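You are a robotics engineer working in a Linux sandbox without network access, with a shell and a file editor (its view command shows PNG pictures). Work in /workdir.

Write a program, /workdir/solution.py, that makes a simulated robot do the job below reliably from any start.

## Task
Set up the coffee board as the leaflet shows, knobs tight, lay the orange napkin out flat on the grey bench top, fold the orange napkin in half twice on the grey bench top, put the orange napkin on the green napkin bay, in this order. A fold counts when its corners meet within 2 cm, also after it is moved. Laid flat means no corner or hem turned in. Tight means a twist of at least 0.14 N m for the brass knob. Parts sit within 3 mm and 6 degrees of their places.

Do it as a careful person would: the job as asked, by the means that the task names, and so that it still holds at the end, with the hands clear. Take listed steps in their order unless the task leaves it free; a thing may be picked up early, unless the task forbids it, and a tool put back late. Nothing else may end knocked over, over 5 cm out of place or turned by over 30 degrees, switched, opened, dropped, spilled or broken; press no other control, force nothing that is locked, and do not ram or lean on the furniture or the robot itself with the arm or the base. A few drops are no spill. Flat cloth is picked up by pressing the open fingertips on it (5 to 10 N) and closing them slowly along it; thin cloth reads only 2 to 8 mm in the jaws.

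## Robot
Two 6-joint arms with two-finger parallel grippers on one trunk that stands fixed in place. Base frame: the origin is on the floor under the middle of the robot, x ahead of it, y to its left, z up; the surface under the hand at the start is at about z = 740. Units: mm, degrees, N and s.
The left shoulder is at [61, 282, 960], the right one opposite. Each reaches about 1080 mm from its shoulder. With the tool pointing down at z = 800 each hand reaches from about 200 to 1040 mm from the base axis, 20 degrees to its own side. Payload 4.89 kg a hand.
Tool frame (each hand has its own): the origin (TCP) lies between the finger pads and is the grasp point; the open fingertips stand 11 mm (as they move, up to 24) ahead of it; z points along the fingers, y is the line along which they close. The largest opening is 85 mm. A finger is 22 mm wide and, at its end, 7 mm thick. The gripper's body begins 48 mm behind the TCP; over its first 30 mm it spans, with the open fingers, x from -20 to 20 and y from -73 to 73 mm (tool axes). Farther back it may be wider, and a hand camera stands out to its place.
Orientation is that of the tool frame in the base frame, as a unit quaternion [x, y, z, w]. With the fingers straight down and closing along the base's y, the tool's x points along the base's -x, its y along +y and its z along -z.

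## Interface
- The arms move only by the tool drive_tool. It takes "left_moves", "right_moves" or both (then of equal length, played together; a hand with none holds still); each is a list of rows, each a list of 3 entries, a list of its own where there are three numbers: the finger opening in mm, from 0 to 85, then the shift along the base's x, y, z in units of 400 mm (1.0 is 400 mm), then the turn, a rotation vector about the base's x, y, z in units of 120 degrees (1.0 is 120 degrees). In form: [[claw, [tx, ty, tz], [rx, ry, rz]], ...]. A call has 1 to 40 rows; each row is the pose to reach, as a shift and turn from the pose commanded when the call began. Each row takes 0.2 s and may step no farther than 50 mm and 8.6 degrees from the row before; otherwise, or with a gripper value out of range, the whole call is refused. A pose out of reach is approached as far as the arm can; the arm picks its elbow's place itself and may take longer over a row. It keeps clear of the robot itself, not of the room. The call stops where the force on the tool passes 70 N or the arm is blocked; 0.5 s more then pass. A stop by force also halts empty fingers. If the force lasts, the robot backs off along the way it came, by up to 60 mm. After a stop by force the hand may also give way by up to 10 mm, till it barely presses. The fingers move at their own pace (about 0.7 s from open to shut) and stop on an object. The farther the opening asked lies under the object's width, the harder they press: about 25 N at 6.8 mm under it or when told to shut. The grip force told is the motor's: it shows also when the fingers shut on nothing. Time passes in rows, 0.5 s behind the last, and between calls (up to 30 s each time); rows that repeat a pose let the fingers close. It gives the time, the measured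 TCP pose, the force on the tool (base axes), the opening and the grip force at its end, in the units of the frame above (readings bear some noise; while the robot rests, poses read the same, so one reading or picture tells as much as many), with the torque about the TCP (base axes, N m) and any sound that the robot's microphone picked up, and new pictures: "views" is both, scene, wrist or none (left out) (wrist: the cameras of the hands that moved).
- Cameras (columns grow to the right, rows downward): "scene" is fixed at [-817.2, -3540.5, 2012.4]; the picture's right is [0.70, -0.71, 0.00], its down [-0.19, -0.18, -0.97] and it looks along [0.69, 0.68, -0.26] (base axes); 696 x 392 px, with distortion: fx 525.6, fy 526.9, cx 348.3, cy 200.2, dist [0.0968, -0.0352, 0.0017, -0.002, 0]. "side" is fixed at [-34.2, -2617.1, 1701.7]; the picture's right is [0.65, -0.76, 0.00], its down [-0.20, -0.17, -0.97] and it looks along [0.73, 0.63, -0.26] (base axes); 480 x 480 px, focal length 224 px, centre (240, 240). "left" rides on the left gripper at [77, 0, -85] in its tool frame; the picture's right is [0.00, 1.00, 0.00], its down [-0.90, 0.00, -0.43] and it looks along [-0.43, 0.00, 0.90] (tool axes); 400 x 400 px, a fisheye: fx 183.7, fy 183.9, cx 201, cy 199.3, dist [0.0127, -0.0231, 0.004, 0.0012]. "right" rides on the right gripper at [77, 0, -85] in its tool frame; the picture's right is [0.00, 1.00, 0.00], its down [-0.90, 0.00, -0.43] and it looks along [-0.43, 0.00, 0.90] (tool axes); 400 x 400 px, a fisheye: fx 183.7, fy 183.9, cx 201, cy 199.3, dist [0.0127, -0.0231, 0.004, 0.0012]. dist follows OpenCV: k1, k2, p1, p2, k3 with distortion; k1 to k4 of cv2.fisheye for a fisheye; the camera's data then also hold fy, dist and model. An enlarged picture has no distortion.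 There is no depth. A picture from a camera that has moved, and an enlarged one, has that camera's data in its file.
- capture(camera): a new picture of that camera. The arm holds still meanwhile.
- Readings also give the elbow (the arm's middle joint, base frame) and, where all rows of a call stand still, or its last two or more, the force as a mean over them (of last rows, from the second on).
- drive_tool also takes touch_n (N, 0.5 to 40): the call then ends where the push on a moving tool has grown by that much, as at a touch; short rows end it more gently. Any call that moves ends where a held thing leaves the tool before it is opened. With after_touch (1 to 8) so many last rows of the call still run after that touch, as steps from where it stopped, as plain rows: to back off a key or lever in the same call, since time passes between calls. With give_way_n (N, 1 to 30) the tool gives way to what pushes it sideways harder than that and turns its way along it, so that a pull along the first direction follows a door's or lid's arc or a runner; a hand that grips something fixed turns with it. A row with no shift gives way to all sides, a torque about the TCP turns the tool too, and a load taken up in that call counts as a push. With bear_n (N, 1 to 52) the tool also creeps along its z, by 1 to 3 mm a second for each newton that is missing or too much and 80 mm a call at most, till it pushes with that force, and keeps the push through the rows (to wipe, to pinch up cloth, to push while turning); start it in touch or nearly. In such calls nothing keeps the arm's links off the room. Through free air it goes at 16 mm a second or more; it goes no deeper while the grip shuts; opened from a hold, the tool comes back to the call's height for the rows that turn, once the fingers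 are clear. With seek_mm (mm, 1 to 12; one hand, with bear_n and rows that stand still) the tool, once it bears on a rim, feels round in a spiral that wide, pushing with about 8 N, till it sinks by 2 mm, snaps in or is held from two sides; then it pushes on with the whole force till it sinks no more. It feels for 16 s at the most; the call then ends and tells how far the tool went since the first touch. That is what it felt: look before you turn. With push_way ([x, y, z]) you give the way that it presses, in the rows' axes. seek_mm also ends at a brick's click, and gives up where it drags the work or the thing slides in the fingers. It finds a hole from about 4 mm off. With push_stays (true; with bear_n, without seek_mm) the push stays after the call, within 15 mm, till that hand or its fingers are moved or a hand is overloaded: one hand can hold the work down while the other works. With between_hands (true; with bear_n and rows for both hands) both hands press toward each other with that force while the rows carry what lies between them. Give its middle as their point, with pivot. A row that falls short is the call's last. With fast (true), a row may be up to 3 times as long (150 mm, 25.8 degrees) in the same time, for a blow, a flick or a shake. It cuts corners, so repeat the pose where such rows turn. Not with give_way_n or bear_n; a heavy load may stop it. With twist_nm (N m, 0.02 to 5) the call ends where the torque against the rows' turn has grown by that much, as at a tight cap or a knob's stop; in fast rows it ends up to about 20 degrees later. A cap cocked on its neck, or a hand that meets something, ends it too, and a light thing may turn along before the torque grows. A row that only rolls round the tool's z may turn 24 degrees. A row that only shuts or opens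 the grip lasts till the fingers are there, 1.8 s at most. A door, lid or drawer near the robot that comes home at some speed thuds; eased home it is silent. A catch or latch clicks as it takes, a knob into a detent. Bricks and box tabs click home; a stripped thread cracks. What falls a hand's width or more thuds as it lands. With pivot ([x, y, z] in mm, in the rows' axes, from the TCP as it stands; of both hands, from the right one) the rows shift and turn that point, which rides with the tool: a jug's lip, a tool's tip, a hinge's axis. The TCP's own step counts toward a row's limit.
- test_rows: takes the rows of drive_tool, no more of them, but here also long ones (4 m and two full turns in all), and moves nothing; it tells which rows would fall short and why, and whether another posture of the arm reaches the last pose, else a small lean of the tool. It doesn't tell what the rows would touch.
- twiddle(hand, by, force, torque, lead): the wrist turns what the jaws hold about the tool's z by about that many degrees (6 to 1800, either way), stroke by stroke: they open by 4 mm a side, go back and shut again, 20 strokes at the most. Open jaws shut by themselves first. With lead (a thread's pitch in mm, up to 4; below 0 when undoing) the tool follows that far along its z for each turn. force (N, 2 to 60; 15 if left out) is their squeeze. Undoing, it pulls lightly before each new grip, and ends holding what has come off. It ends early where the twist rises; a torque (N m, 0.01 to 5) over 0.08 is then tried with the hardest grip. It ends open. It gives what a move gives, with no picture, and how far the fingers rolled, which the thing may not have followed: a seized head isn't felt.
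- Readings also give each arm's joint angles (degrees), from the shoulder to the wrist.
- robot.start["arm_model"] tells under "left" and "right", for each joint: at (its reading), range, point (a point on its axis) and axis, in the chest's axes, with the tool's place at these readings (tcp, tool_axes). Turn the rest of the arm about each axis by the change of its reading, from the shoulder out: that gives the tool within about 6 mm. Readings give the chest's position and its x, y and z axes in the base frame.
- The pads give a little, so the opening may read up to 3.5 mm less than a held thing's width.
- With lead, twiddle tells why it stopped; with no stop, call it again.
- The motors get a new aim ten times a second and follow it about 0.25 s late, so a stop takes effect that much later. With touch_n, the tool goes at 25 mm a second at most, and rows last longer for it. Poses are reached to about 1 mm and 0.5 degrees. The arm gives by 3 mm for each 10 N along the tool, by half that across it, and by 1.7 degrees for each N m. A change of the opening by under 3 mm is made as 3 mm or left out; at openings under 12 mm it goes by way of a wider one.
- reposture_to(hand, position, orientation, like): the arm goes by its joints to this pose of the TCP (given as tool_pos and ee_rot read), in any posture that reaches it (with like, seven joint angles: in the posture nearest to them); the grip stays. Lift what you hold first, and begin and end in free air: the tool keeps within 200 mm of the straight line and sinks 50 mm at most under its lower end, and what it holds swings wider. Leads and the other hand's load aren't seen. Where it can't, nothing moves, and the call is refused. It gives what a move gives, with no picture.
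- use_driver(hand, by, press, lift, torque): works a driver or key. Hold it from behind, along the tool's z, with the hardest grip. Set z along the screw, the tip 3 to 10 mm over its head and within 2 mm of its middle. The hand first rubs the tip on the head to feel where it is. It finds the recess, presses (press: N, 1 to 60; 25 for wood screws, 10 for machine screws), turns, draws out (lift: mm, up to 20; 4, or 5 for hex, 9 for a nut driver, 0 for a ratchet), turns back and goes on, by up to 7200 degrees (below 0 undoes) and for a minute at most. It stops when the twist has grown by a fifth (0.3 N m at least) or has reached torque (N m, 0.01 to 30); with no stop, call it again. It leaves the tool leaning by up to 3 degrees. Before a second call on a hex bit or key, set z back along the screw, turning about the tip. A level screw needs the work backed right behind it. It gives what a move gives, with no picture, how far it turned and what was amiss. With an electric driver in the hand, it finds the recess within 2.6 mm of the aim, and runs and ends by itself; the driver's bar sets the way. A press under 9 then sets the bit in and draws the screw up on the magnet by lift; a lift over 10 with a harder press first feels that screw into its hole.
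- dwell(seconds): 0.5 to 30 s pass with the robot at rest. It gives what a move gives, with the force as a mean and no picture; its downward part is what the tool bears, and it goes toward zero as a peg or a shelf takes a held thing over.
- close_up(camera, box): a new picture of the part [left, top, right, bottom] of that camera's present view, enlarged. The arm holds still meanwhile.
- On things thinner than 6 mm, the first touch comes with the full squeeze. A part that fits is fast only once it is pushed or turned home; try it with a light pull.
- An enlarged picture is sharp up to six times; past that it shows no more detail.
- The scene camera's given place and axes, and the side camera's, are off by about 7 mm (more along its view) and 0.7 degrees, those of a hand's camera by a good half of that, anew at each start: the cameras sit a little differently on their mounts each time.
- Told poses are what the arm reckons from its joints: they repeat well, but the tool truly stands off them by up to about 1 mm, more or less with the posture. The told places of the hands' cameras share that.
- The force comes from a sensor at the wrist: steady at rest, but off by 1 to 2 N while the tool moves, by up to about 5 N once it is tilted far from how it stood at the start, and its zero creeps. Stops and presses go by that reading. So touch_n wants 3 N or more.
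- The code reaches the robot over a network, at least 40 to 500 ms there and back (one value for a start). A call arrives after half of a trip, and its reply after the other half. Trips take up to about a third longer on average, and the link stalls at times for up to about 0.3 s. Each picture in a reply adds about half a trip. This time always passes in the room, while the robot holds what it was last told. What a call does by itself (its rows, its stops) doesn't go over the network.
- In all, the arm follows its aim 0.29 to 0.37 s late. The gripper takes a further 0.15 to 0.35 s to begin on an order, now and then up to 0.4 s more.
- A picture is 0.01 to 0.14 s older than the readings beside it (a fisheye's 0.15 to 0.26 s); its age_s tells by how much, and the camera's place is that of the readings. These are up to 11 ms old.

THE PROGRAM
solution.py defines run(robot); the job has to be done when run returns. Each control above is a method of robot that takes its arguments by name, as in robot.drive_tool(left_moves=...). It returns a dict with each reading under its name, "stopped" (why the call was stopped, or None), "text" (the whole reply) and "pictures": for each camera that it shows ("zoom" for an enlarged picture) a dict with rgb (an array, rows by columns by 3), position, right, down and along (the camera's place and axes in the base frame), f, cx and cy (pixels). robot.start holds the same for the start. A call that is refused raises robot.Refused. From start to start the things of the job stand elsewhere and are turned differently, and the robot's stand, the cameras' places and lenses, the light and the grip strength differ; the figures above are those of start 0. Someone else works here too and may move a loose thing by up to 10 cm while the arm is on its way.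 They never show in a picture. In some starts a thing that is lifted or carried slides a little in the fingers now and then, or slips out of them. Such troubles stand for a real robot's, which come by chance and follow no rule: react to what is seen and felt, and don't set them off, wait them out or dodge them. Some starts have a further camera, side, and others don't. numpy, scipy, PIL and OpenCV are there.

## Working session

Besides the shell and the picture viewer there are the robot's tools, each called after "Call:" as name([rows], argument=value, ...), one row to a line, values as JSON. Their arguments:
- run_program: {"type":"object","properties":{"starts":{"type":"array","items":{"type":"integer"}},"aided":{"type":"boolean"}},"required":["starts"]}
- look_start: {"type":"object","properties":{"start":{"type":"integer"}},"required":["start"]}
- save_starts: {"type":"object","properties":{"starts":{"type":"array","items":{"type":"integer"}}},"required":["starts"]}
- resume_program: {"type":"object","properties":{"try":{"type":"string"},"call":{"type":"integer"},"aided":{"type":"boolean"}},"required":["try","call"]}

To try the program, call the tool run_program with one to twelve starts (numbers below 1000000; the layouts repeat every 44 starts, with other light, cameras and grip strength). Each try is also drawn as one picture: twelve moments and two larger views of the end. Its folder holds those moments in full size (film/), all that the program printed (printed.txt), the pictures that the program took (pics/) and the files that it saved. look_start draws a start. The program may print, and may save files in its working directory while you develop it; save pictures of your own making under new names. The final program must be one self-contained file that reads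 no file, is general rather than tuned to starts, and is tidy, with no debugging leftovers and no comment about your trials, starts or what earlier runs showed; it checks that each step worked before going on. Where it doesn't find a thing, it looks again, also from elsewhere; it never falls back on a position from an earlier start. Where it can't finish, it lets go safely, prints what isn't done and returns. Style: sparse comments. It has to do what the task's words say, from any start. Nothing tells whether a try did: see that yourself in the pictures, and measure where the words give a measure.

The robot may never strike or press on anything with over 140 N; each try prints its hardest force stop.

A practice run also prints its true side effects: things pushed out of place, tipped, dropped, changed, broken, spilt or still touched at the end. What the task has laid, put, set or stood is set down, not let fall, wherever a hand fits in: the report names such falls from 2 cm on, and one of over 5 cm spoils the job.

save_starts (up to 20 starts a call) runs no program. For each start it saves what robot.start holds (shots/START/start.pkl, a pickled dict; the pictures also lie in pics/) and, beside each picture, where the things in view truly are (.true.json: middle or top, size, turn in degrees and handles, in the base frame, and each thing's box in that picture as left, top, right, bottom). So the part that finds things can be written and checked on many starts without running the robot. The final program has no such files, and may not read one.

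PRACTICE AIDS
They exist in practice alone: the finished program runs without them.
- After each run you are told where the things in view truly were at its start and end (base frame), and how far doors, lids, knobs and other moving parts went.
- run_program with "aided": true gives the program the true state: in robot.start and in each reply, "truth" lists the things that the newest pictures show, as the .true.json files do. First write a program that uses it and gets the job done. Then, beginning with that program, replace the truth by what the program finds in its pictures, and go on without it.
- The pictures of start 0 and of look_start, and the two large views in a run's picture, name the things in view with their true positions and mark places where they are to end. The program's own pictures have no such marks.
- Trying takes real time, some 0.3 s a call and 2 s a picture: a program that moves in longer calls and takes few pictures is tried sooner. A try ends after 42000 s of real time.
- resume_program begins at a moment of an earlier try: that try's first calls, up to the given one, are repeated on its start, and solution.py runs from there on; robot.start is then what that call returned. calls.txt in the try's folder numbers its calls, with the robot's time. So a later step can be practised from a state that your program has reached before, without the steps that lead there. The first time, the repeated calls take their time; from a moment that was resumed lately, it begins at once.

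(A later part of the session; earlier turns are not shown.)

```bash
cd /workdir && wc -l src/*.py dev/*.py && cat src/a_core.py src/b_view.py
```

```text
   217 src/a_core.py
   154 src/b_view.py
   157 src/c_fit.py
   147 src/d_things.py
   186 src/e_scene.py
    95 src/f_moves.py
   323 src/g_board.py
    22 dev/c1.py
    61 dev/c2.py
    17 dev/c3.py
    25 dev/c4.py
    24 dev/cam.py
    55 dev/cl.py
    39 dev/col.py
    37 dev/devhead.py
     2 dev/ed.py
    47 dev/g1.py
    14 dev/g2.py
    28 dev/lay.py
    15 dev/leaf.py
    85 dev/lib.py
    19 dev/mb.py
    14 dev/mg.py
     6 dev/mont.py
    31 dev/mp.py
    20 dev/naps.py
    17 dev/ov.py
    24 dev/reach.py
    15 dev/s1.py
    22 dev/t1.py
    16 dev/t2.py
    10 dev/t3.py
    31 dev/td.py
    14 dev/tl.py
    20 dev/x0.py
     1 dev/x1.py
    22 dev/xb.py
  2032 total
"""Sets up the coffee board, then flattens, folds and stows the napkin, by wrist cameras and touch."""
import itertools

import cv2
import numpy as np
from scipy import ndimage, optimize
from scipy.spatial.transform import Rotation as Rot

UP = np.array([0.0, 0.0, 1.0])
DOWN = Rot.from_quat([0, 1, 0, 0])
LENS = np.array([77.0, 0.0, -85.0])
BENCH = 740.0


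class Trouble(Exception):
    """A step did not work, but may if it is tried again."""


class Lost(Exception):
    """The job cannot be finished."""


# ---------------------------------------------------------------- geometry

def norm(v):
    return np.linalg.norm(v, axis=-1)


def unit(v):
    v = np.asarray(v, float)
    return v / (norm(v)[..., None] + 1e-12)


def wrap(angle, period=360.0):
    return (angle + period / 2) % period - period / 2


def heading(v):
    return np.degrees(np.arctan2(v[1], v[0]))


def way(angle):
    a = np.radians(angle)
    return np.stack([np.cos(a), np.sin(a), np.zeros_like(a)], -1)


def at(p, z):
    return np.array([p[0], p[1], z], float)


def spin(angle):
    return Rot.from_euler("z", angle, degrees=True)


def frame(yaw, tilt=0.0, roll=0.0):
    """Tool orientation: the camera faces yaw, and the fingers lean that way by tilt."""
    return spin(yaw) * Rot.from_euler("y", -tilt, degrees=True) * DOWN * spin(roll)


# ---------------------------------------------------------------- arms

def tip(opening):
    """How far the fingertips stand ahead of the TCP."""
    return np.sqrt(57.15 ** 2 - (opening / 2 - 5) ** 2) - 32.2


class Hand:
    def __init__(self, bot, name):
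        self.bot, self.name = bot, name
        self.side = 1 if name == "left" else -1
        model = bot.now["arm_model"][name]
        point, axis = np.array(model["point"]), np.array(model["axis"])
        self.base = point[0] + np.array(bot.now["chest position"])
        flat = point - np.outer(point @ axis[1], axis[1])
        self.span = norm(flat[3] - flat[1]) + norm(flat[4] - flat[3])
        self.offset = abs((point[6] - point[0]) @ axis[1])
        self.link = abs((point[6] - point[5]) @ axis[5])
        self.length = abs((np.array(model["tcp"]) - point[5]) @ axis[6])
        self.turn = np.array([heading(self.rot.apply([-1, 0, 0])), 0.0, 0.0])
        self.claw = 85.0
        self.mount, self.white = np.zeros(6), None

    @property
    def pos(self):
        return np.array(self.bot.now[self.name + "_tool_pos"], float)

    @property
    def rot(self):
        return Rot.from_quat(self.bot.now[self.name + "_ee_rot"])

    @property
    def width(self):
        return self.bot.now[self.name + "_gripper_width"]

    @property
    def force(self):
        return np.array(self.bot.now[self.name + "_contact_force"], float)

    @property
    def other(self):
        return self.bot.right if self.side > 0 else self.bot.left

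    def posture(self, pos, rot):
        """Reach to spare (mm), last joint's angle, wrist's side bend and the first wrist joint's place."""
        x, _, z = rot.as_matrix().T
        wrist = pos - self.length * z - self.base
        swing = heading(wrist) + self.side * np.degrees(np.arcsin(min(1.0, self.offset / norm(wrist[:2]))))
        ahead, across = way(swing), way(swing + 90)
        link = unit(np.cross(z, across))
        joint = wrist - self.link * link
        stretch = np.hypot(joint @ ahead, joint[2])
        roll = np.degrees(np.arctan2(np.cross(-link, x) @ z, -link @ x))
        bend = np.degrees(np.arcsin(z @ across))
        return min(self.span - stretch, stretch - 230), roll, bend, self.base + joint - (joint @ across) * across

    def reaches(self, pos, turn, spare=6.0):
        slack, roll, bend, _ = self.posture(np.asarray(pos, float), frame(*turn))
        return slack > spare and abs(roll) < 170 and abs(bend) < 62

    def unwound(self, start, turn0, pos, turn):
        """The yaw to turn to, counted the way round that the last joint allows."""
        best = None
        for extra in (0, 360, -360):
            goal = np.array([turn0[0] + wrap(turn[0] - turn0[0]) + extra, turn[1], turn[2]])
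            rolls = [self.posture(start + (pos - start) * s, frame(*(turn0 + (goal - turn0) * s)))[1]
                     for s in np.linspace(0, 1, 9)]
            worst = np.abs(np.degrees(np.unwrap(np.radians(rolls)))).max()
            if best is None or worst < best[0] - 1:
                best = (worst, goal)
        return best[1]

    def plan(self, stops, step=48.0, rows=None):
        """Rows through the stops; a stop is (position, turn or None, opening or None)."""
        pos, turn, out = self.pos, self.turn.copy(), []
        lag = (self.rot * frame(*turn).inv()).as_rotvec()
        for k, stop in enumerate(stops):
            goal, aim, claw = (list(stop) + [None, None])[:3]
            goal = pos if goal is None else np.asarray(goal, float)
            aim = turn if aim is None else self.unwound(pos, turn, goal, (list(aim) + [0.0, 0.0])[:3])
            self.claw = self.claw if claw is None else float(np.clip(claw, 0, 85))
            change = np.abs(aim - turn)
            upright = max(abs(aim[1]), abs(turn[1])) < 1e-6 and norm(goal - pos) < 1e-6 and not lag.any()
            angle = np.hypot(change[0] + change[2], change[1]) + np.degrees(norm(lag))
            n = int(max(1, np.ceil(norm(goal - pos) / step), np.ceil(angle / (22 if upright else 8.3))))
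            n = rows[k] if rows else n
            for s in np.arange(1, n + 1) / n:
                out.append((self.claw, pos + (goal - pos) * s,
                            Rot.from_rotvec(lag * (1 - s)) * frame(*(turn + (aim - turn) * s))))
            pos, turn, lag = goal, aim, np.zeros(3)
        self.turn = turn
        return out

    def go(self, *stops, step=48.0, **options):
        return self.bot.drive({self: self.plan(stops, step)}, **options)

    def shift(self, by, rows=1, claw=None, **options):
        """A straight move counted from the commanded pose, for use in contact."""
        self.claw = self.claw if claw is None else float(np.clip(claw, 0, 85))
        moves = [[self.claw, list(np.asarray(by, float) * k / rows / 400), [0, 0, 0]] for k in range(1, rows + 1)]
        return self.bot.call("drive_tool", **{self.name + "_moves": moves}, **options)

    def grip(self, claw):
        self.shift([0, 0, 0], 2, claw)
        return self.width


class Bot:
    def __init__(self, robot):
        self.robot, self.now = robot, dict(robot.start)
        self.left, self.right = Hand(self, "left"), Hand(self, "right")
        self.hands = (self.left, self.right)

    def call(self, name, **arguments):
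        try:
            reply = getattr(self.robot, name)(**arguments)
        except self.robot.Refused as refusal:
            raise Trouble(f"the robot refused {name}: {refusal}") from refusal
        self.now.update(reply)
        trace(self, name, arguments, reply)  #dev
        return reply

    def drive(self, plans, **options):
        """Plays planned rows of one or both hands, in as few calls as the limits allow."""
        base = {hand: (hand.pos, hand.rot) for hand in plans}
        total, first = max(len(rows) for rows in plans.values()), 0
        while True:
            moves, last = {hand: [] for hand in plans}, first
            while last < total and last - first < 40:
                rows = {hand: rows[min(last, len(rows) - 1)] for hand, rows in plans.items()}
                turns = {hand: (row[2] * base[hand][1].inv()).as_rotvec(degrees=True) for hand, row in rows.items()}
                if max(norm(t) for t in turns.values()) > 168:
                    break
                for hand, row in rows.items():
                    moves[hand].append([row[0], list((row[1] - base[hand][0]) / 400), list(turns[hand] / 120)])
                last += 1
            reply = self.call("drive_tool", **{hand.name + "_moves": rows for hand, rows in moves.items()}, **options)
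            if last >= total or reply["stopped"]:
                return reply
            base = {hand: rows[min(last, len(rows)) - 1][1:] for hand, rows in plans.items()}
            first = last

    def together(self, left, right, step=48.0, **options):
        """Both hands pass their stops at the same moments."""
        counts = []
        for k in range(1, len(left) + 1):
            lengths = []
            for hand, stops in zip(self.hands, (left, right)):
                kept = hand.turn, hand.claw
                before = len(hand.plan(stops[:k - 1], step))
                hand.turn, hand.claw = kept
                lengths.append(len(hand.plan(stops[:k], step)) - before)
                hand.turn, hand.claw = kept
            counts.append(max(lengths))
        return self.drive({self.left: self.left.plan(left, rows=counts),
                           self.right: self.right.plan(right, rows=counts)}, **options)


# ---------------------------------------------------------------- pictures

class View:
    """A hand camera's picture, with the camera's place corrected by the measured mount error."""

    def __init__(self, picture, hand):
        self.data, self.hand = picture, hand
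        self.rgb = np.asarray(picture["rgb"], np.float32)
        self.told = np.column_stack([picture[k] for k in ("right", "down", "along")])
        self.focal = np.array([picture["f"], picture.get("fy", picture["f"])])
        self.middle = np.array([picture["cx"], picture["cy"]]) - 0.5
        self.lens = picture["dist"] if picture.get("model") == "fisheye" else None
        self.tool = (hand.pos, hand.rot, hand.width)
        self.mounted(hand.mount)

    def mounted(self, mount):
        self.eye = np.asarray(self.data["position"], float) + self.told @ mount[:3]
        self.axes = self.told @ Rot.from_rotvec(mount[3:], degrees=True).as_matrix()

    def bulge(self, angle):
        return 1 + sum(k * angle ** (2 * i + 2) for i, k in enumerate(self.lens))

    def project(self, points):
        local = (np.asarray(points, float) - self.eye) @ self.axes
        if self.lens is None:
            flat = local[..., :2] / np.maximum(local[..., 2:], 1e-3)
        else:
            radius = norm(local[..., :2]) + 1e-9
            angle = np.minimum(np.arctan2(radius, local[..., 2]), 1.5)
            flat = local[..., :2] * (angle * self.bulge(angle) / radius)[..., None]
        return flat * self.focal + self.middle

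    def rays(self, pixels):
        flat = (np.asarray(pixels, float) - self.middle) / self.focal
        depth = np.ones(flat.shape[:-1])
        if self.lens is not None:
            radius = angle = norm(flat) + 1e-9
            for _ in range(6):
                angle = radius / self.bulge(angle)
            flat, depth = flat * (np.sin(angle) / radius)[..., None], np.cos(angle)
        return unit(np.concatenate([flat, depth[..., None]], -1) @ self.axes.T)

    def lift(self, pixels, z):
        rays = self.rays(pixels)
        return self.eye + rays * ((z - self.eye[2]) / np.minimum(rays[..., 2], -1e-3))[..., None]

    def sample(self, pixels, image=None):
        grid = np.asarray(pixels, np.float32)
        flat = grid.reshape(grid.shape[0], -1, 2)
        image = self.rgb if image is None else image
        out = cv2.remap(image, flat[..., 0], flat[..., 1], cv2.INTER_LINEAR, borderMode=cv2.BORDER_REPLICATE)
        return out.reshape(grid.shape[:-1] + image.shape[2:])

    def inside(self, pixels, margin=2):
        size = np.array(self.rgb.shape[1::-1])
        ok = ((pixels >= margin) & (pixels <= size - 1 - margin)).all(-1)
        return ok if self.lens is None else ok & (norm(pixels - self.middle) < 0.48 * size[0])

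    def shows(self, points):
        """Whether points are in the picture and not behind the hand's own fingers."""
        pos, rot, opening = self.tool
        eye, local = (self.eye - pos) @ rot.as_matrix(), (points - pos) @ rot.as_matrix()
        seen = self.inside(self.project(points), 4)
        for x in (12, 0, -12):
            cut = eye + (local - eye) * ((eye[0] - x) / np.maximum(eye[0] - local[..., 0], 1e-3))[..., None]
            out, back = np.abs(cut[..., 1]) - opening / 2, tip(opening) - cut[..., 2]
            finger = (back > -2) & (out > -1.5 - np.maximum(back - 38, 0)) & (out < np.clip(back, 15, 36))
            seen &= (local[..., 0] > x) | ~(finger | (cut[..., 2] < -40))
        return seen

    def tones(self, points):
        """Lightness, redness and blueness as logarithms, against the bench's own colour."""
        colour = np.log((self.sample(self.project(points)) / self.hand.white + 0.04) / 1.04)
        return np.stack([colour.mean(-1), colour[..., 0] - colour[..., 1], colour[..., 2] - colour[..., 1]], -1)


class Grid:
    """A level raster over the bench: rows run along x, columns along y."""

    def __init__(self, low, high, pitch):
        self.low, self.pitch = np.array(low[:2], float), pitch
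        self.shape = tuple(np.ceil((np.array(high[:2]) - self.low) / pitch).astype(int) + 1)

    @classmethod
    def around(cls, centre, reach, pitch):
        return cls(np.array(centre[:2]) - reach, np.array(centre[:2]) + reach, pitch)

    def points(self, z):
        cells = np.stack(np.meshgrid(*map(np.arange, self.shape), indexing="ij"), -1)
        return self.place(cells, z)

    def place(self, cells, z):
        xy = self.low + np.asarray(cells, float) * self.pitch
        return np.concatenate([xy, np.full(xy.shape[:-1] + (1,), z)], -1)

    def cells(self, points):
        return (np.asarray(points, float)[..., :2] - self.low) / self.pitch

    def read(self, image, points, order=1):
        return ndimage.map_coordinates(image, np.moveaxis(self.cells(points), -1, 0), order=order, mode="nearest")


TONES = {
    "wood": ((-1.3, 0.2), (0.05, 0.42), (-0.95, -0.28)),
    "green": ((-3.0, -0.7), (-0.9, -0.18), (-0.5, 0.0)),
    "brown": ((-3.0, -0.8), (0.28, 0.7), (-0.62, -0.15)),
    "brass": ((-2.6, 0.2), (0.0, 0.85), (-2.2, -0.66)),
    "red": ((-2.2, -0.2), (0.55, 1.8), (-0.42, 0.15)),
    "orange": ((-2.4, 0.3), (0.27, 1.3), (-1.1, -0.2)),
    "blue": ((-1.3, 0.0), (-0.7, -0.13), (0.04, 0.4)),
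    "black": ((-3.3, -0.8), (-0.1, 0.22), (-0.2, 0.12)),
    "dark": ((-3.0, -0.45), (0.03, 0.7), (-0.62, 0.0)),
    "dim": ((-1.4, -0.35), (-0.1, 0.15), (-0.17, 0.08)),
    "pale": ((-0.5, 0.4), (-0.08, 0.1), (-0.1, 0.12)),
    "plain": ((-1.3, 0.4), (-0.1, 0.13), (-0.2, 0.12)),
}


def likeness(tones, name):
    low, high = np.array(TONES[name]).T
    return np.clip(1 - (np.maximum(low - tones, tones - high) / [0.3, 0.07, 0.07]).max(-1), 0, 1)


def balance(view):
    """Takes the bench's colour from a wide picture."""
    points = Grid((520, -300), (950, 700), 6).points(BENCH)
    colours = view.sample(view.project(points))[view.shows(points)]
    view.hand.white = np.median(colours[colours.min(1) >= np.percentile(colours.min(1), 45)], 0)


def picture(hand):
    return View(hand.bot.call("capture", camera=hand.name)["pictures"][hand.name], hand)


def close_up(hand, points):
    """An enlarged picture that takes in the given points."""
    start = hand.bot.robot.start
    first = start["pictures"][hand.name]
    carry = hand.rot * Rot.from_quat(start[hand.name + "_ee_rot"]).inv()
    data = dict(first, position=hand.pos + carry.apply(first["position"] - np.array(start[hand.name + "_tool_pos"])),
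                **{k: carry.apply(first[k]) for k in ("right", "down", "along")})
    wide = View(data, hand)
    pixels = wide.project(np.reshape(points, (-1, 3)))
    centre, half = (pixels.min(0) + pixels.max(0)) / 2, max(np.ptp(pixels, axis=0).max() / 2 + 2, 16)
    box = np.clip(np.r_[centre - half, centre + half], 0, wide.rgb.shape[0]).round().astype(int)
    if min(box[2:] - box[:2]) < 12:
        raise Trouble("the place to look at is out of the camera's view")
    return View(hand.bot.call("close_up", camera=hand.name, box=box.tolist())["pictures"]["zoom"], hand)


def ring(centre, radius, count=12):
    return np.asarray(centre, float) + radius * way(np.arange(count) * 360.0 / count)
```

```bash
cd /workdir && cat src/c_fit.py src/d_things.py
```

```text
# ---------------------------------------------------------------- edge models

class Place:
    """Where a thing stands: the middle of its underside, and its orientation."""

    def __init__(self, pos, rot=0.0):
        self.pos, self.rot = np.array(pos, float), rot if isinstance(rot, Rot) else spin(rot)

    @property
    def yaw(self):
        return heading(self.rot.apply([1, 0, 0]))

    @property
    def lean(self):
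        return np.degrees(np.arccos(np.clip(self.rot.apply(UP)[2], -1, 1)))

    def world(self, points):
        return np.asarray(points, float) @ self.rot.as_matrix().T + self.pos

    def local(self, points):
        return (np.asarray(points, float) - self.pos) @ self.rot.as_matrix()

    def __mul__(self, inner):
        return Place(self.world(inner.pos), self.rot * inner.rot)

    def inverse(self):
        return Place(self.local(np.zeros(3)), self.rot.inv())


def faced(points, along, *faces):
    """Edge points with their direction, seen wherever one of the adjoining faces is."""
    pairs = np.stack([points, points + 0.5 * unit(along)], 1)
    return lambda eye: pairs[np.any([(unit(eye - points) * face).sum(-1) > 0.08 for face in faces], 0)]


def rim(radius, z, centre=(0, 0), wall=0):
    """A level circle; with wall, only where the outer (1) or inner (-1) wall above it shows."""
    angles = np.linspace(0, 360, int(np.clip(2.2 * radius, 12, 48)), endpoint=False)
    return faced(at(centre, z) + radius * way(angles), way(angles + 90), wall * way(angles) if wall else UP)


def bar(a, b, *faces):
    a, b = np.array(a, float), np.array(b, float)
    count = int(np.clip(norm(b - a) / 3, 5, 24))
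    return faced(a + np.outer((np.arange(count) + 0.7) / (count + 0.4), b - a), b - a, *(faces or [UP]))


def oblong(half, z, centre=(0, 0), foot=None):
    """A level rectangle; with foot, also the block's edges down to that height."""
    corners = [at(np.multiply(half, signs) + centre, z) for signs in ((1, -1), (1, 1), (-1, 1), (-1, -1))]
    edges = []
    for k, corner in enumerate(corners):
        after = corners[(k + 1) % 4]
        edges.append(bar(corner, after))
        if foot is not None:
            edges.append(bar(corner, at(corner, foot), way(90 * k), way(90 * k - 90)))
        if foot == 0:
            edges.append(bar(at(corner, 0), at(after, 0), way(90 * k)))
    return edges


def flank(r0, z0, r1, z1):
    """The two outlines of a cone or cylinder."""
    def seen(eye):
        cosine = (r0 + (r1 - r0) / (z1 - z0) * (eye[2] - z0)) / norm(eye[:2])
        if abs(cosine) > 0.9:
            return np.zeros((0, 2, 3))
        sides = [way(heading(eye) + sign * np.degrees(np.arccos(cosine))) for sign in (1, -1)]
        return np.concatenate([bar(r0 * s + z0 * UP, r1 * s + z1 * UP, unit(eye))(eye) for s in sides])
    return seen


def tube(a, b, radius):
    def seen(eye):
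        side = radius * unit(np.cross(np.subtract(b, a), eye - a))
        return np.concatenate([bar(a + s, b + s, unit(eye - a))(eye) for s in (side, -side)])
    return seen


def outline(model, place, view):
    eye = place.local(view.eye)
    return np.concatenate([edge(eye) for edge in model])


def edge_profiles(view, pairs, reach):
    """Edge strength across each projected model edge, from reach (mm) before it to reach after it."""
    pixels = view.project(pairs)
    along = unit(pixels[:, 1] - pixels[:, 0])
    across, pixels = along[:, ::-1] * [1, -1], pixels[:, 0]
    scale = view.focal[0] / np.median(norm(pairs[:, 0] - view.eye))
    half = int(np.ceil(max(reach * scale, 1.5))) + 4
    steps = np.arange(-half, half + 1.0)
    line = pixels[:, None] + steps[:, None] * across[:, None]
    colours = np.mean([view.sample(line + k * along[:, None]) for k in (-2, -1, 0, 1, 2)], 0)
    slope = norm(ndimage.gaussian_filter1d(colours, 1.0, axis=1, order=1))
    strength = slope / (norm(colours).mean(1, keepdims=True) + 60)
    return pixels, across, steps[3:-3], strength[:, 3:-3], scale


def match(view, pairs, reach):
    """For each model edge point the picture's nearest strong edge, and a weight."""
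    pixels, across, steps, strength, scale = edge_profiles(view, pairs, reach)
    before, here, after = strength[:, :-2], strength[:, 1:-1], strength[:, 2:]
    merit = np.sqrt(here) * (here >= before) * (here > after) * np.exp(-0.8 * (steps[1:-1] / steps[-1]) ** 2)
    pick = np.arange(len(pairs)), merit.argmax(1)
    offset = steps[1:-1][pick[1]] + ((after - before) / np.maximum(2 * (2 * here - before - after), 1e-9))[pick]
    weight = np.clip(here[pick] / 0.02 - 0.3, 0, 1) * (merit[pick] > 0) * view.shows(pairs[:, 0])
    offset = np.where(weight > 0, offset, 0)
    return pixels + offset[:, None] * across, across, weight, np.abs(offset) < max(1.0, 0.4 * scale)


def support(model, place, view):
    """The share of the model's edges that the picture bears out."""
    pairs = place.world(outline(model, place, view))
    _, _, weight, near = match(view, pairs, 0.6)
    seen = view.shows(pairs[:, 0])
    return float((weight * near).sum() / max(seen.sum(), 0.5 * len(seen)))


def fit(model, place, views, slack, reaches=(3, 1.5, 0.8, 0.5), axes=None, mount=False):
    """Pulls the model onto the edges in the views; slack is the doubt in x, y, z and the turns about them."""
    axes = axes or Place(place.pos)
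    hand = views[0].hand
    slack = np.r_[slack, [3, 3, 3, 0.5, 0.5, 0.5] if mount else np.zeros(6)]
    free, change = np.flatnonzero(slack), np.zeros(12)

    def moved(change):
        for view in views if mount else ():
            view.mounted(change[6:])
        return axes * Place(change[:3], Rot.from_rotvec(change[3:6], degrees=True)) * axes.inverse() * place

    def misses(change):
        trial = moved(change)
        return np.concatenate([((view.project(trial.world(pairs[:, 0])) - found[0]) * found[1]).sum(1)
                               for view, pairs, found in zip(views, edges, matches)])

    change[6:] = hand.mount
    for reach in reaches:
        trial = moved(change)
        edges = [outline(model, trial, view) for view in views]
        matches = [match(view, trial.world(pairs), reach) for view, pairs in zip(views, edges)]
        sure = np.concatenate([found[2] for found in matches])
        width = np.concatenate([np.full(len(pairs), max(0.5, 0.3 * reach * view.focal[0] / norm(trial.pos - view.eye)))
                                for view, pairs in zip(views, edges)])
        start = misses(change)
        slopes = np.column_stack([(misses(change + 0.01 * np.eye(12)[k]) - start) / 0.01 for k in free])
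        step = np.zeros(len(free))
        for _ in range(6):
            weight = sure / (1 + ((start + slopes @ step) / width) ** 2) / (4 * width ** 2)
            step = -np.linalg.solve(slopes.T @ (slopes * weight[:, None]) + np.diag(slack[free] ** -2.0),
                                    slopes.T @ (weight * start) + change[free] / slack[free] ** 2)
        change[free] += step
    if mount:
        hand.mount = change[6:]
    return moved(change)


# ---------------------------------------------------------------- the things

class Kind:
    """A kind of thing: its edges, coloured spots, solids (x, y, half x, half y, rounding, top) and grip."""

    def __init__(self, name, edges, spots, solids, period=0, grip=None):
        self.name, self.edges, self.period = name, edges, period
        self.spots = {tone: np.array(points, float) for tone, points in spots.items()}
        self.solids = np.array(solids, float)
        self.width, self.depth, self.sides = grip or (None, None, None)
        self.height = self.solids[:, 5].max()
        self.radius = (norm(np.abs(self.solids[:, :2]) + self.solids[:, 2:4]) + self.solids[:, 4]).max()
        self.points = np.concatenate([edge(400 * (way(a) + UP))[::3, 0] for edge in edges for a in (40, 160, 280)])
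        corners = way(np.arange(22.5, 360, 45))[:, :2]
        self.shell = np.array([at(solid[:2] + np.sign(c) * solid[2:4] + 1.08 * solid[4] * c, z)
                               for solid in self.solids for c in corners for z in (0, solid[5])])

    def hull(self, place, margin=0.0):
        """The modelled edges in the world, spread sideways by a margin."""
        return (place.world(self.points)[:, None] + ring(np.zeros(3), margin, 4 if margin else 1)).reshape(-1, 3)


def pot(name, outer, height, foot, spots, depth):
    edges = [rim(outer, height), rim(outer - 3, height), flank(foot, 2, outer, height - 2), rim(foot, 0, wall=1)]
    return Kind(name, edges, spots, [(0, 0, 0, 0, outer, height)], grip=(2 * outer, depth, None))


def dots(xs, ys, z):
    return [(x, y, z) for x in xs for y in ys]


def page(s, t):
    """A point of the leaning leaflet, from its lower right corner."""
    return np.array([s, t * np.sin(np.radians(25)), t * np.cos(np.radians(25))])


SOCKETS = [(35, 48), (150, 48)]
WELLS = {"mug": (92.5, 48, 30), "sugar pot": (32, -58, 24), "milk pot": (96, -58, 22), "glass": (158, -58, 19)}
BAY = np.array([-98.0, 0.0, 8.0])

BOARD = Kind("board",
             [*oblong((195, 100), 16), bar((-9, -88, 16), (-9, 88, 16)),
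              *[rim(r, 16, (x, y)) for x, y, r in WELLS.values()],
              *[edge for socket in SOCKETS for edge in oblong((10.4, 10.4), 27, socket)]],
             {"green": dots((-165, -98, -30), (-65, 65), 8), "wood": dots((5, 65, 125, 185), (-90, -10, 90), 16)},
             [(93, 0, 102, 100, 0, 16), (-191, 0, 4, 100, 0, 16), (-98, 95, 90, 5, 0, 16), (-98, -95, 90, 5, 0, 16),
              *[(x, y, 10.4, 10.4, 0, 27) for x, y in SOCKETS]], 360)
LEAFLET = Kind("leaflet",
               [bar(page(*a), page(*b)) for a, b in (((-151, 14), (-17, 14)), ((-17, 14), (-17, 83)),
                                                     ((-17, 83), (-151, 83)), ((-151, 83), (-151, 14)))],
               {"green": [page(s, t) for s in (-140, -100) for t in (25, 70)] + [page(-268, 56)],
                "pale": [page(s, t) for s in (-7, -162, -310) for t in (25, 75)]},
               [(-210, 110 + t / 2, 210, 110 - t / 2, 0, (t + 15) * 2.15) for t in range(0, 120, 14)], 360)
HOLDER = Kind("post holder", oblong((50, 25), 24, foot=0),
              {"wood": dots((-43, 0, 43), (-18, 18), 24), "plain": dots((-66, 66), (0,), 24) + [(0, 38, 24), (0, -38, 0)]},
              [(0, 0, 50, 25, 0, 24)], 180)
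POST = Kind("post", [*oblong((7, 7), 110, foot=0), flank(2.9, 113, 2.9, 127), rim(2, 130)],
            {"dark": [(0, 0, z) for z in (30, 45, 60, 75, 90, 105)], "brass": [(0, 0, z) for z in (114, 120, 126)]},
            [(0, 0, 7, 7, 0, 110), (0, 0, 0, 0, 3, 130)], 90, (14, 78, (0, 90)))
BRIDGE = Kind("bridge", [*oblong((70, 34), 10), rim(23.2, 10), rim(3.8, 10, (57.5, 0)), rim(3.8, 10, (-57.5, 0))],
              {"brown": dots((-62, -35, 35, 62), (-24, 24), 10), "plain": dots((-8, 8), (0,), 5)},
              [(0, 0, 70, 34, 0, 10)], 180, (68, 1.5, (0,)))
KNOB = Kind("knob", [rim(10.6, 15.5), rim(10.8, 0, wall=1), flank(10.8, 1, 10.8, 13)],
            {"brass": ring(12 * UP, 5, 6), "plain": ring(8 * UP, 20, 6)}, [(0, 0, 0, 0, 11, 17)], 0, (21.5, 3, None))
HANDLE = [np.array(p, float) for p in ((0, -31, 51), (0, -42, 50), (0, -45.7, 44), (0, -45.7, 23))]
MUG = Kind("mug", [rim(29, 60), rim(26, 60), flank(29, 2, 29, 58), rim(29, 0, wall=1),
                   tube(*HANDLE[:2], 2.8), tube(*HANDLE[2:], 2.8)],
           {"red": np.r_[ring(60 * UP, 27.5, 8), dots((0,), (-34, -37, -40, -43, -45), 50)], "plain": ring(60 * UP, 12, 4)},
           [(0, 0, 0, 0, 29, 60), (0, -38, 0, 9, 3, 52)], 360, (58, 38, (35, 45, 60, 90, 120, 135, 145)))
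DRIPPER = Kind("dripper", [rim(37, 62), rim(34, 62), flank(24.5, 34, 35.4, 60), rim(29, 11.5, wall=1)],
               {"pale": np.r_[ring(62 * UP, 35.5, 8), ring(62 * UP, 20, 4)]}, [(0, 0, 0, 0, 37, 62)], 0, (73.5, 48, None))
FILTER = Kind("filter", [rim(38, 44.8), rim(27.4, 44.8), rim(38, 42, wall=1)],
              {"black": ring(45 * UP, 33, 8), "brass": ring(45 * UP, 17, 6)}, [(0, 0, 0, 0, 38, 45)], 0, (76, 36, None))
LID = Kind("lid", [rim(23.9, 10.2), rim(23.9, 6.6, wall=1), flank(7, 12, 7, 22)],
           {"brown": np.r_[ring(10 * UP, 17, 8), [(0, 0, 15)]], "plain": ring(8 * UP, 34, 6)},
           [(0, 0, 0, 0, 24, 11), (0, 0, 0, 0, 7, 24)], 0, (14, 13, None))
SUGAR = pot("sugar pot", 23, 40, 23, {"dim": ring(40 * UP, 12, 6), "plain": ring(40 * UP, 21.5, 8)}, 14)
MILK = pot("milk pot", 21, 55, 21, {"black": ring(55 * UP, 14, 8), "plain": ring(55 * UP, 19.5, 8)}, 28)
GLASS = pot("glass", 21, 62, 18, {"blue": np.r_[ring(62 * UP, 19.5, 8), ring(45 * UP, 9, 4)]}, 36)
COUNTS = {BOARD: 1, LEAFLET: 1, HOLDER: 1, BRIDGE: 1, FILTER: 1, MUG: 1, GLASS: 1, DRIPPER: 1, LID: 1, MILK: 1, SUGAR: 1,
          KNOB: 2, POST: 2}


class Chart:
    """One picture laid out on the bench's level, for sweeping a model over it."""

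    def __init__(self, view, grid):
        self.view, self.grid = view, grid
        points = grid.points(BENCH)
        self.seen = view.shows(points).astype(np.float32)
        self.tones = view.tones(points)
        slopes = [ndimage.gaussian_filter(self.tones * [1, 0.8, 0.8], (0.8, 0.8, 0), order=order)
                  for order in ((1, 0, 0), (0, 1, 0))]
        across = [np.minimum(norm(slopes[0] * c + slopes[1] * s) / 0.1, 1.5) for c, s, _ in way(np.arange(4) * 45.0)]
        self.layers = {k: cv2.dilate(np.clip(across[k] - across[k - 2], 0, 1).astype(np.float32), np.ones((3, 3)))
                       * self.seen for k in range(4)}

    def layer(self, key):
        if key not in self.layers:
            self.layers[key] = likeness(self.tones, key).astype(np.float32) * self.seen
        return self.layers[key]

    def sweep(self, keys, offsets, region):
        """The mean of the layers at the offsets, for a thing standing at each cell of the region."""
        eye, total, count = self.view.eye, 0, 0
        for key, offset in zip(keys, offsets):
            scale = (eye[2] - BENCH) / (eye[2] - offset[2])
            row, column = self.grid.cells(eye[:2] + (region.low + offset[:2] - eye[:2]) * scale)
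            step = scale * region.pitch / self.grid.pitch
            matrix = np.array([[step, 0, column], [0, step, row]])
            value, seen = [cv2.warpAffine(image, matrix, region.shape[::-1], flags=cv2.WARP_INVERSE_MAP)
                           for image in (self.layer(key), self.seen)]
            total, count = total + value, count + seen
        return total / np.maximum(count, 0.7 * len(offsets))

    def search(self, kind, region, z=BENCH, yaws=None, most=4):
        """The likeliest places of a thing of this kind, best first."""
        yaws = np.arange(0, kind.period or 1, 15.0) if yaws is None else yaws
        narrow = max(region.shape) * region.pitch < 100
        eye = self.view.eye - region.place(np.array(region.shape) / 2, 0) if narrow else np.array([0, 0.01, 1e4])
        scores = []
        for yaw in yaws:
            place = Place(z * UP, yaw)
            pairs = place.world(np.concatenate([edge(place.local(eye)) for edge in kind.edges]))
            pairs = pairs[::len(pairs) // 50 + 1]
            flat = (pairs - eye) / (eye[2] - pairs[..., 2:])
            turns = np.round(heading((flat[:, 1] - flat[:, 0]).T) / 45 + 2).astype(int) % 4
            score = 0.1 + self.sweep(turns, pairs[:, 0], region)
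            for tone, points in kind.spots.items():
                score = score * (0.1 + 0.9 * self.sweep([tone] * len(points), place.world(points), region))
            scores.append(cv2.GaussianBlur(score, (3, 3), 0))
        best = np.max(scores, 0)
        peaks = np.argwhere(best >= ndimage.maximum_filter(best, int(24 / region.pitch) | 1))
        peaks = sorted(map(tuple, peaks), key=lambda cell: -best[cell])[:most]
        return [(best[cell], Place(region.place(cell, z), yaws[np.argmax([s[cell] for s in scores])])) for cell in peaks]


def colouring(kind, place, view):
    """How well the worst of the thing's colours shows."""
    shares = []
    for tone, points in kind.spots.items():
        points = place.world(points)
        seen = view.shows(points)
        shares.append((likeness(view.tones(points), tone) * seen).sum() / max(seen.sum(), 0.5 * len(seen)))
    return min(shares)
```

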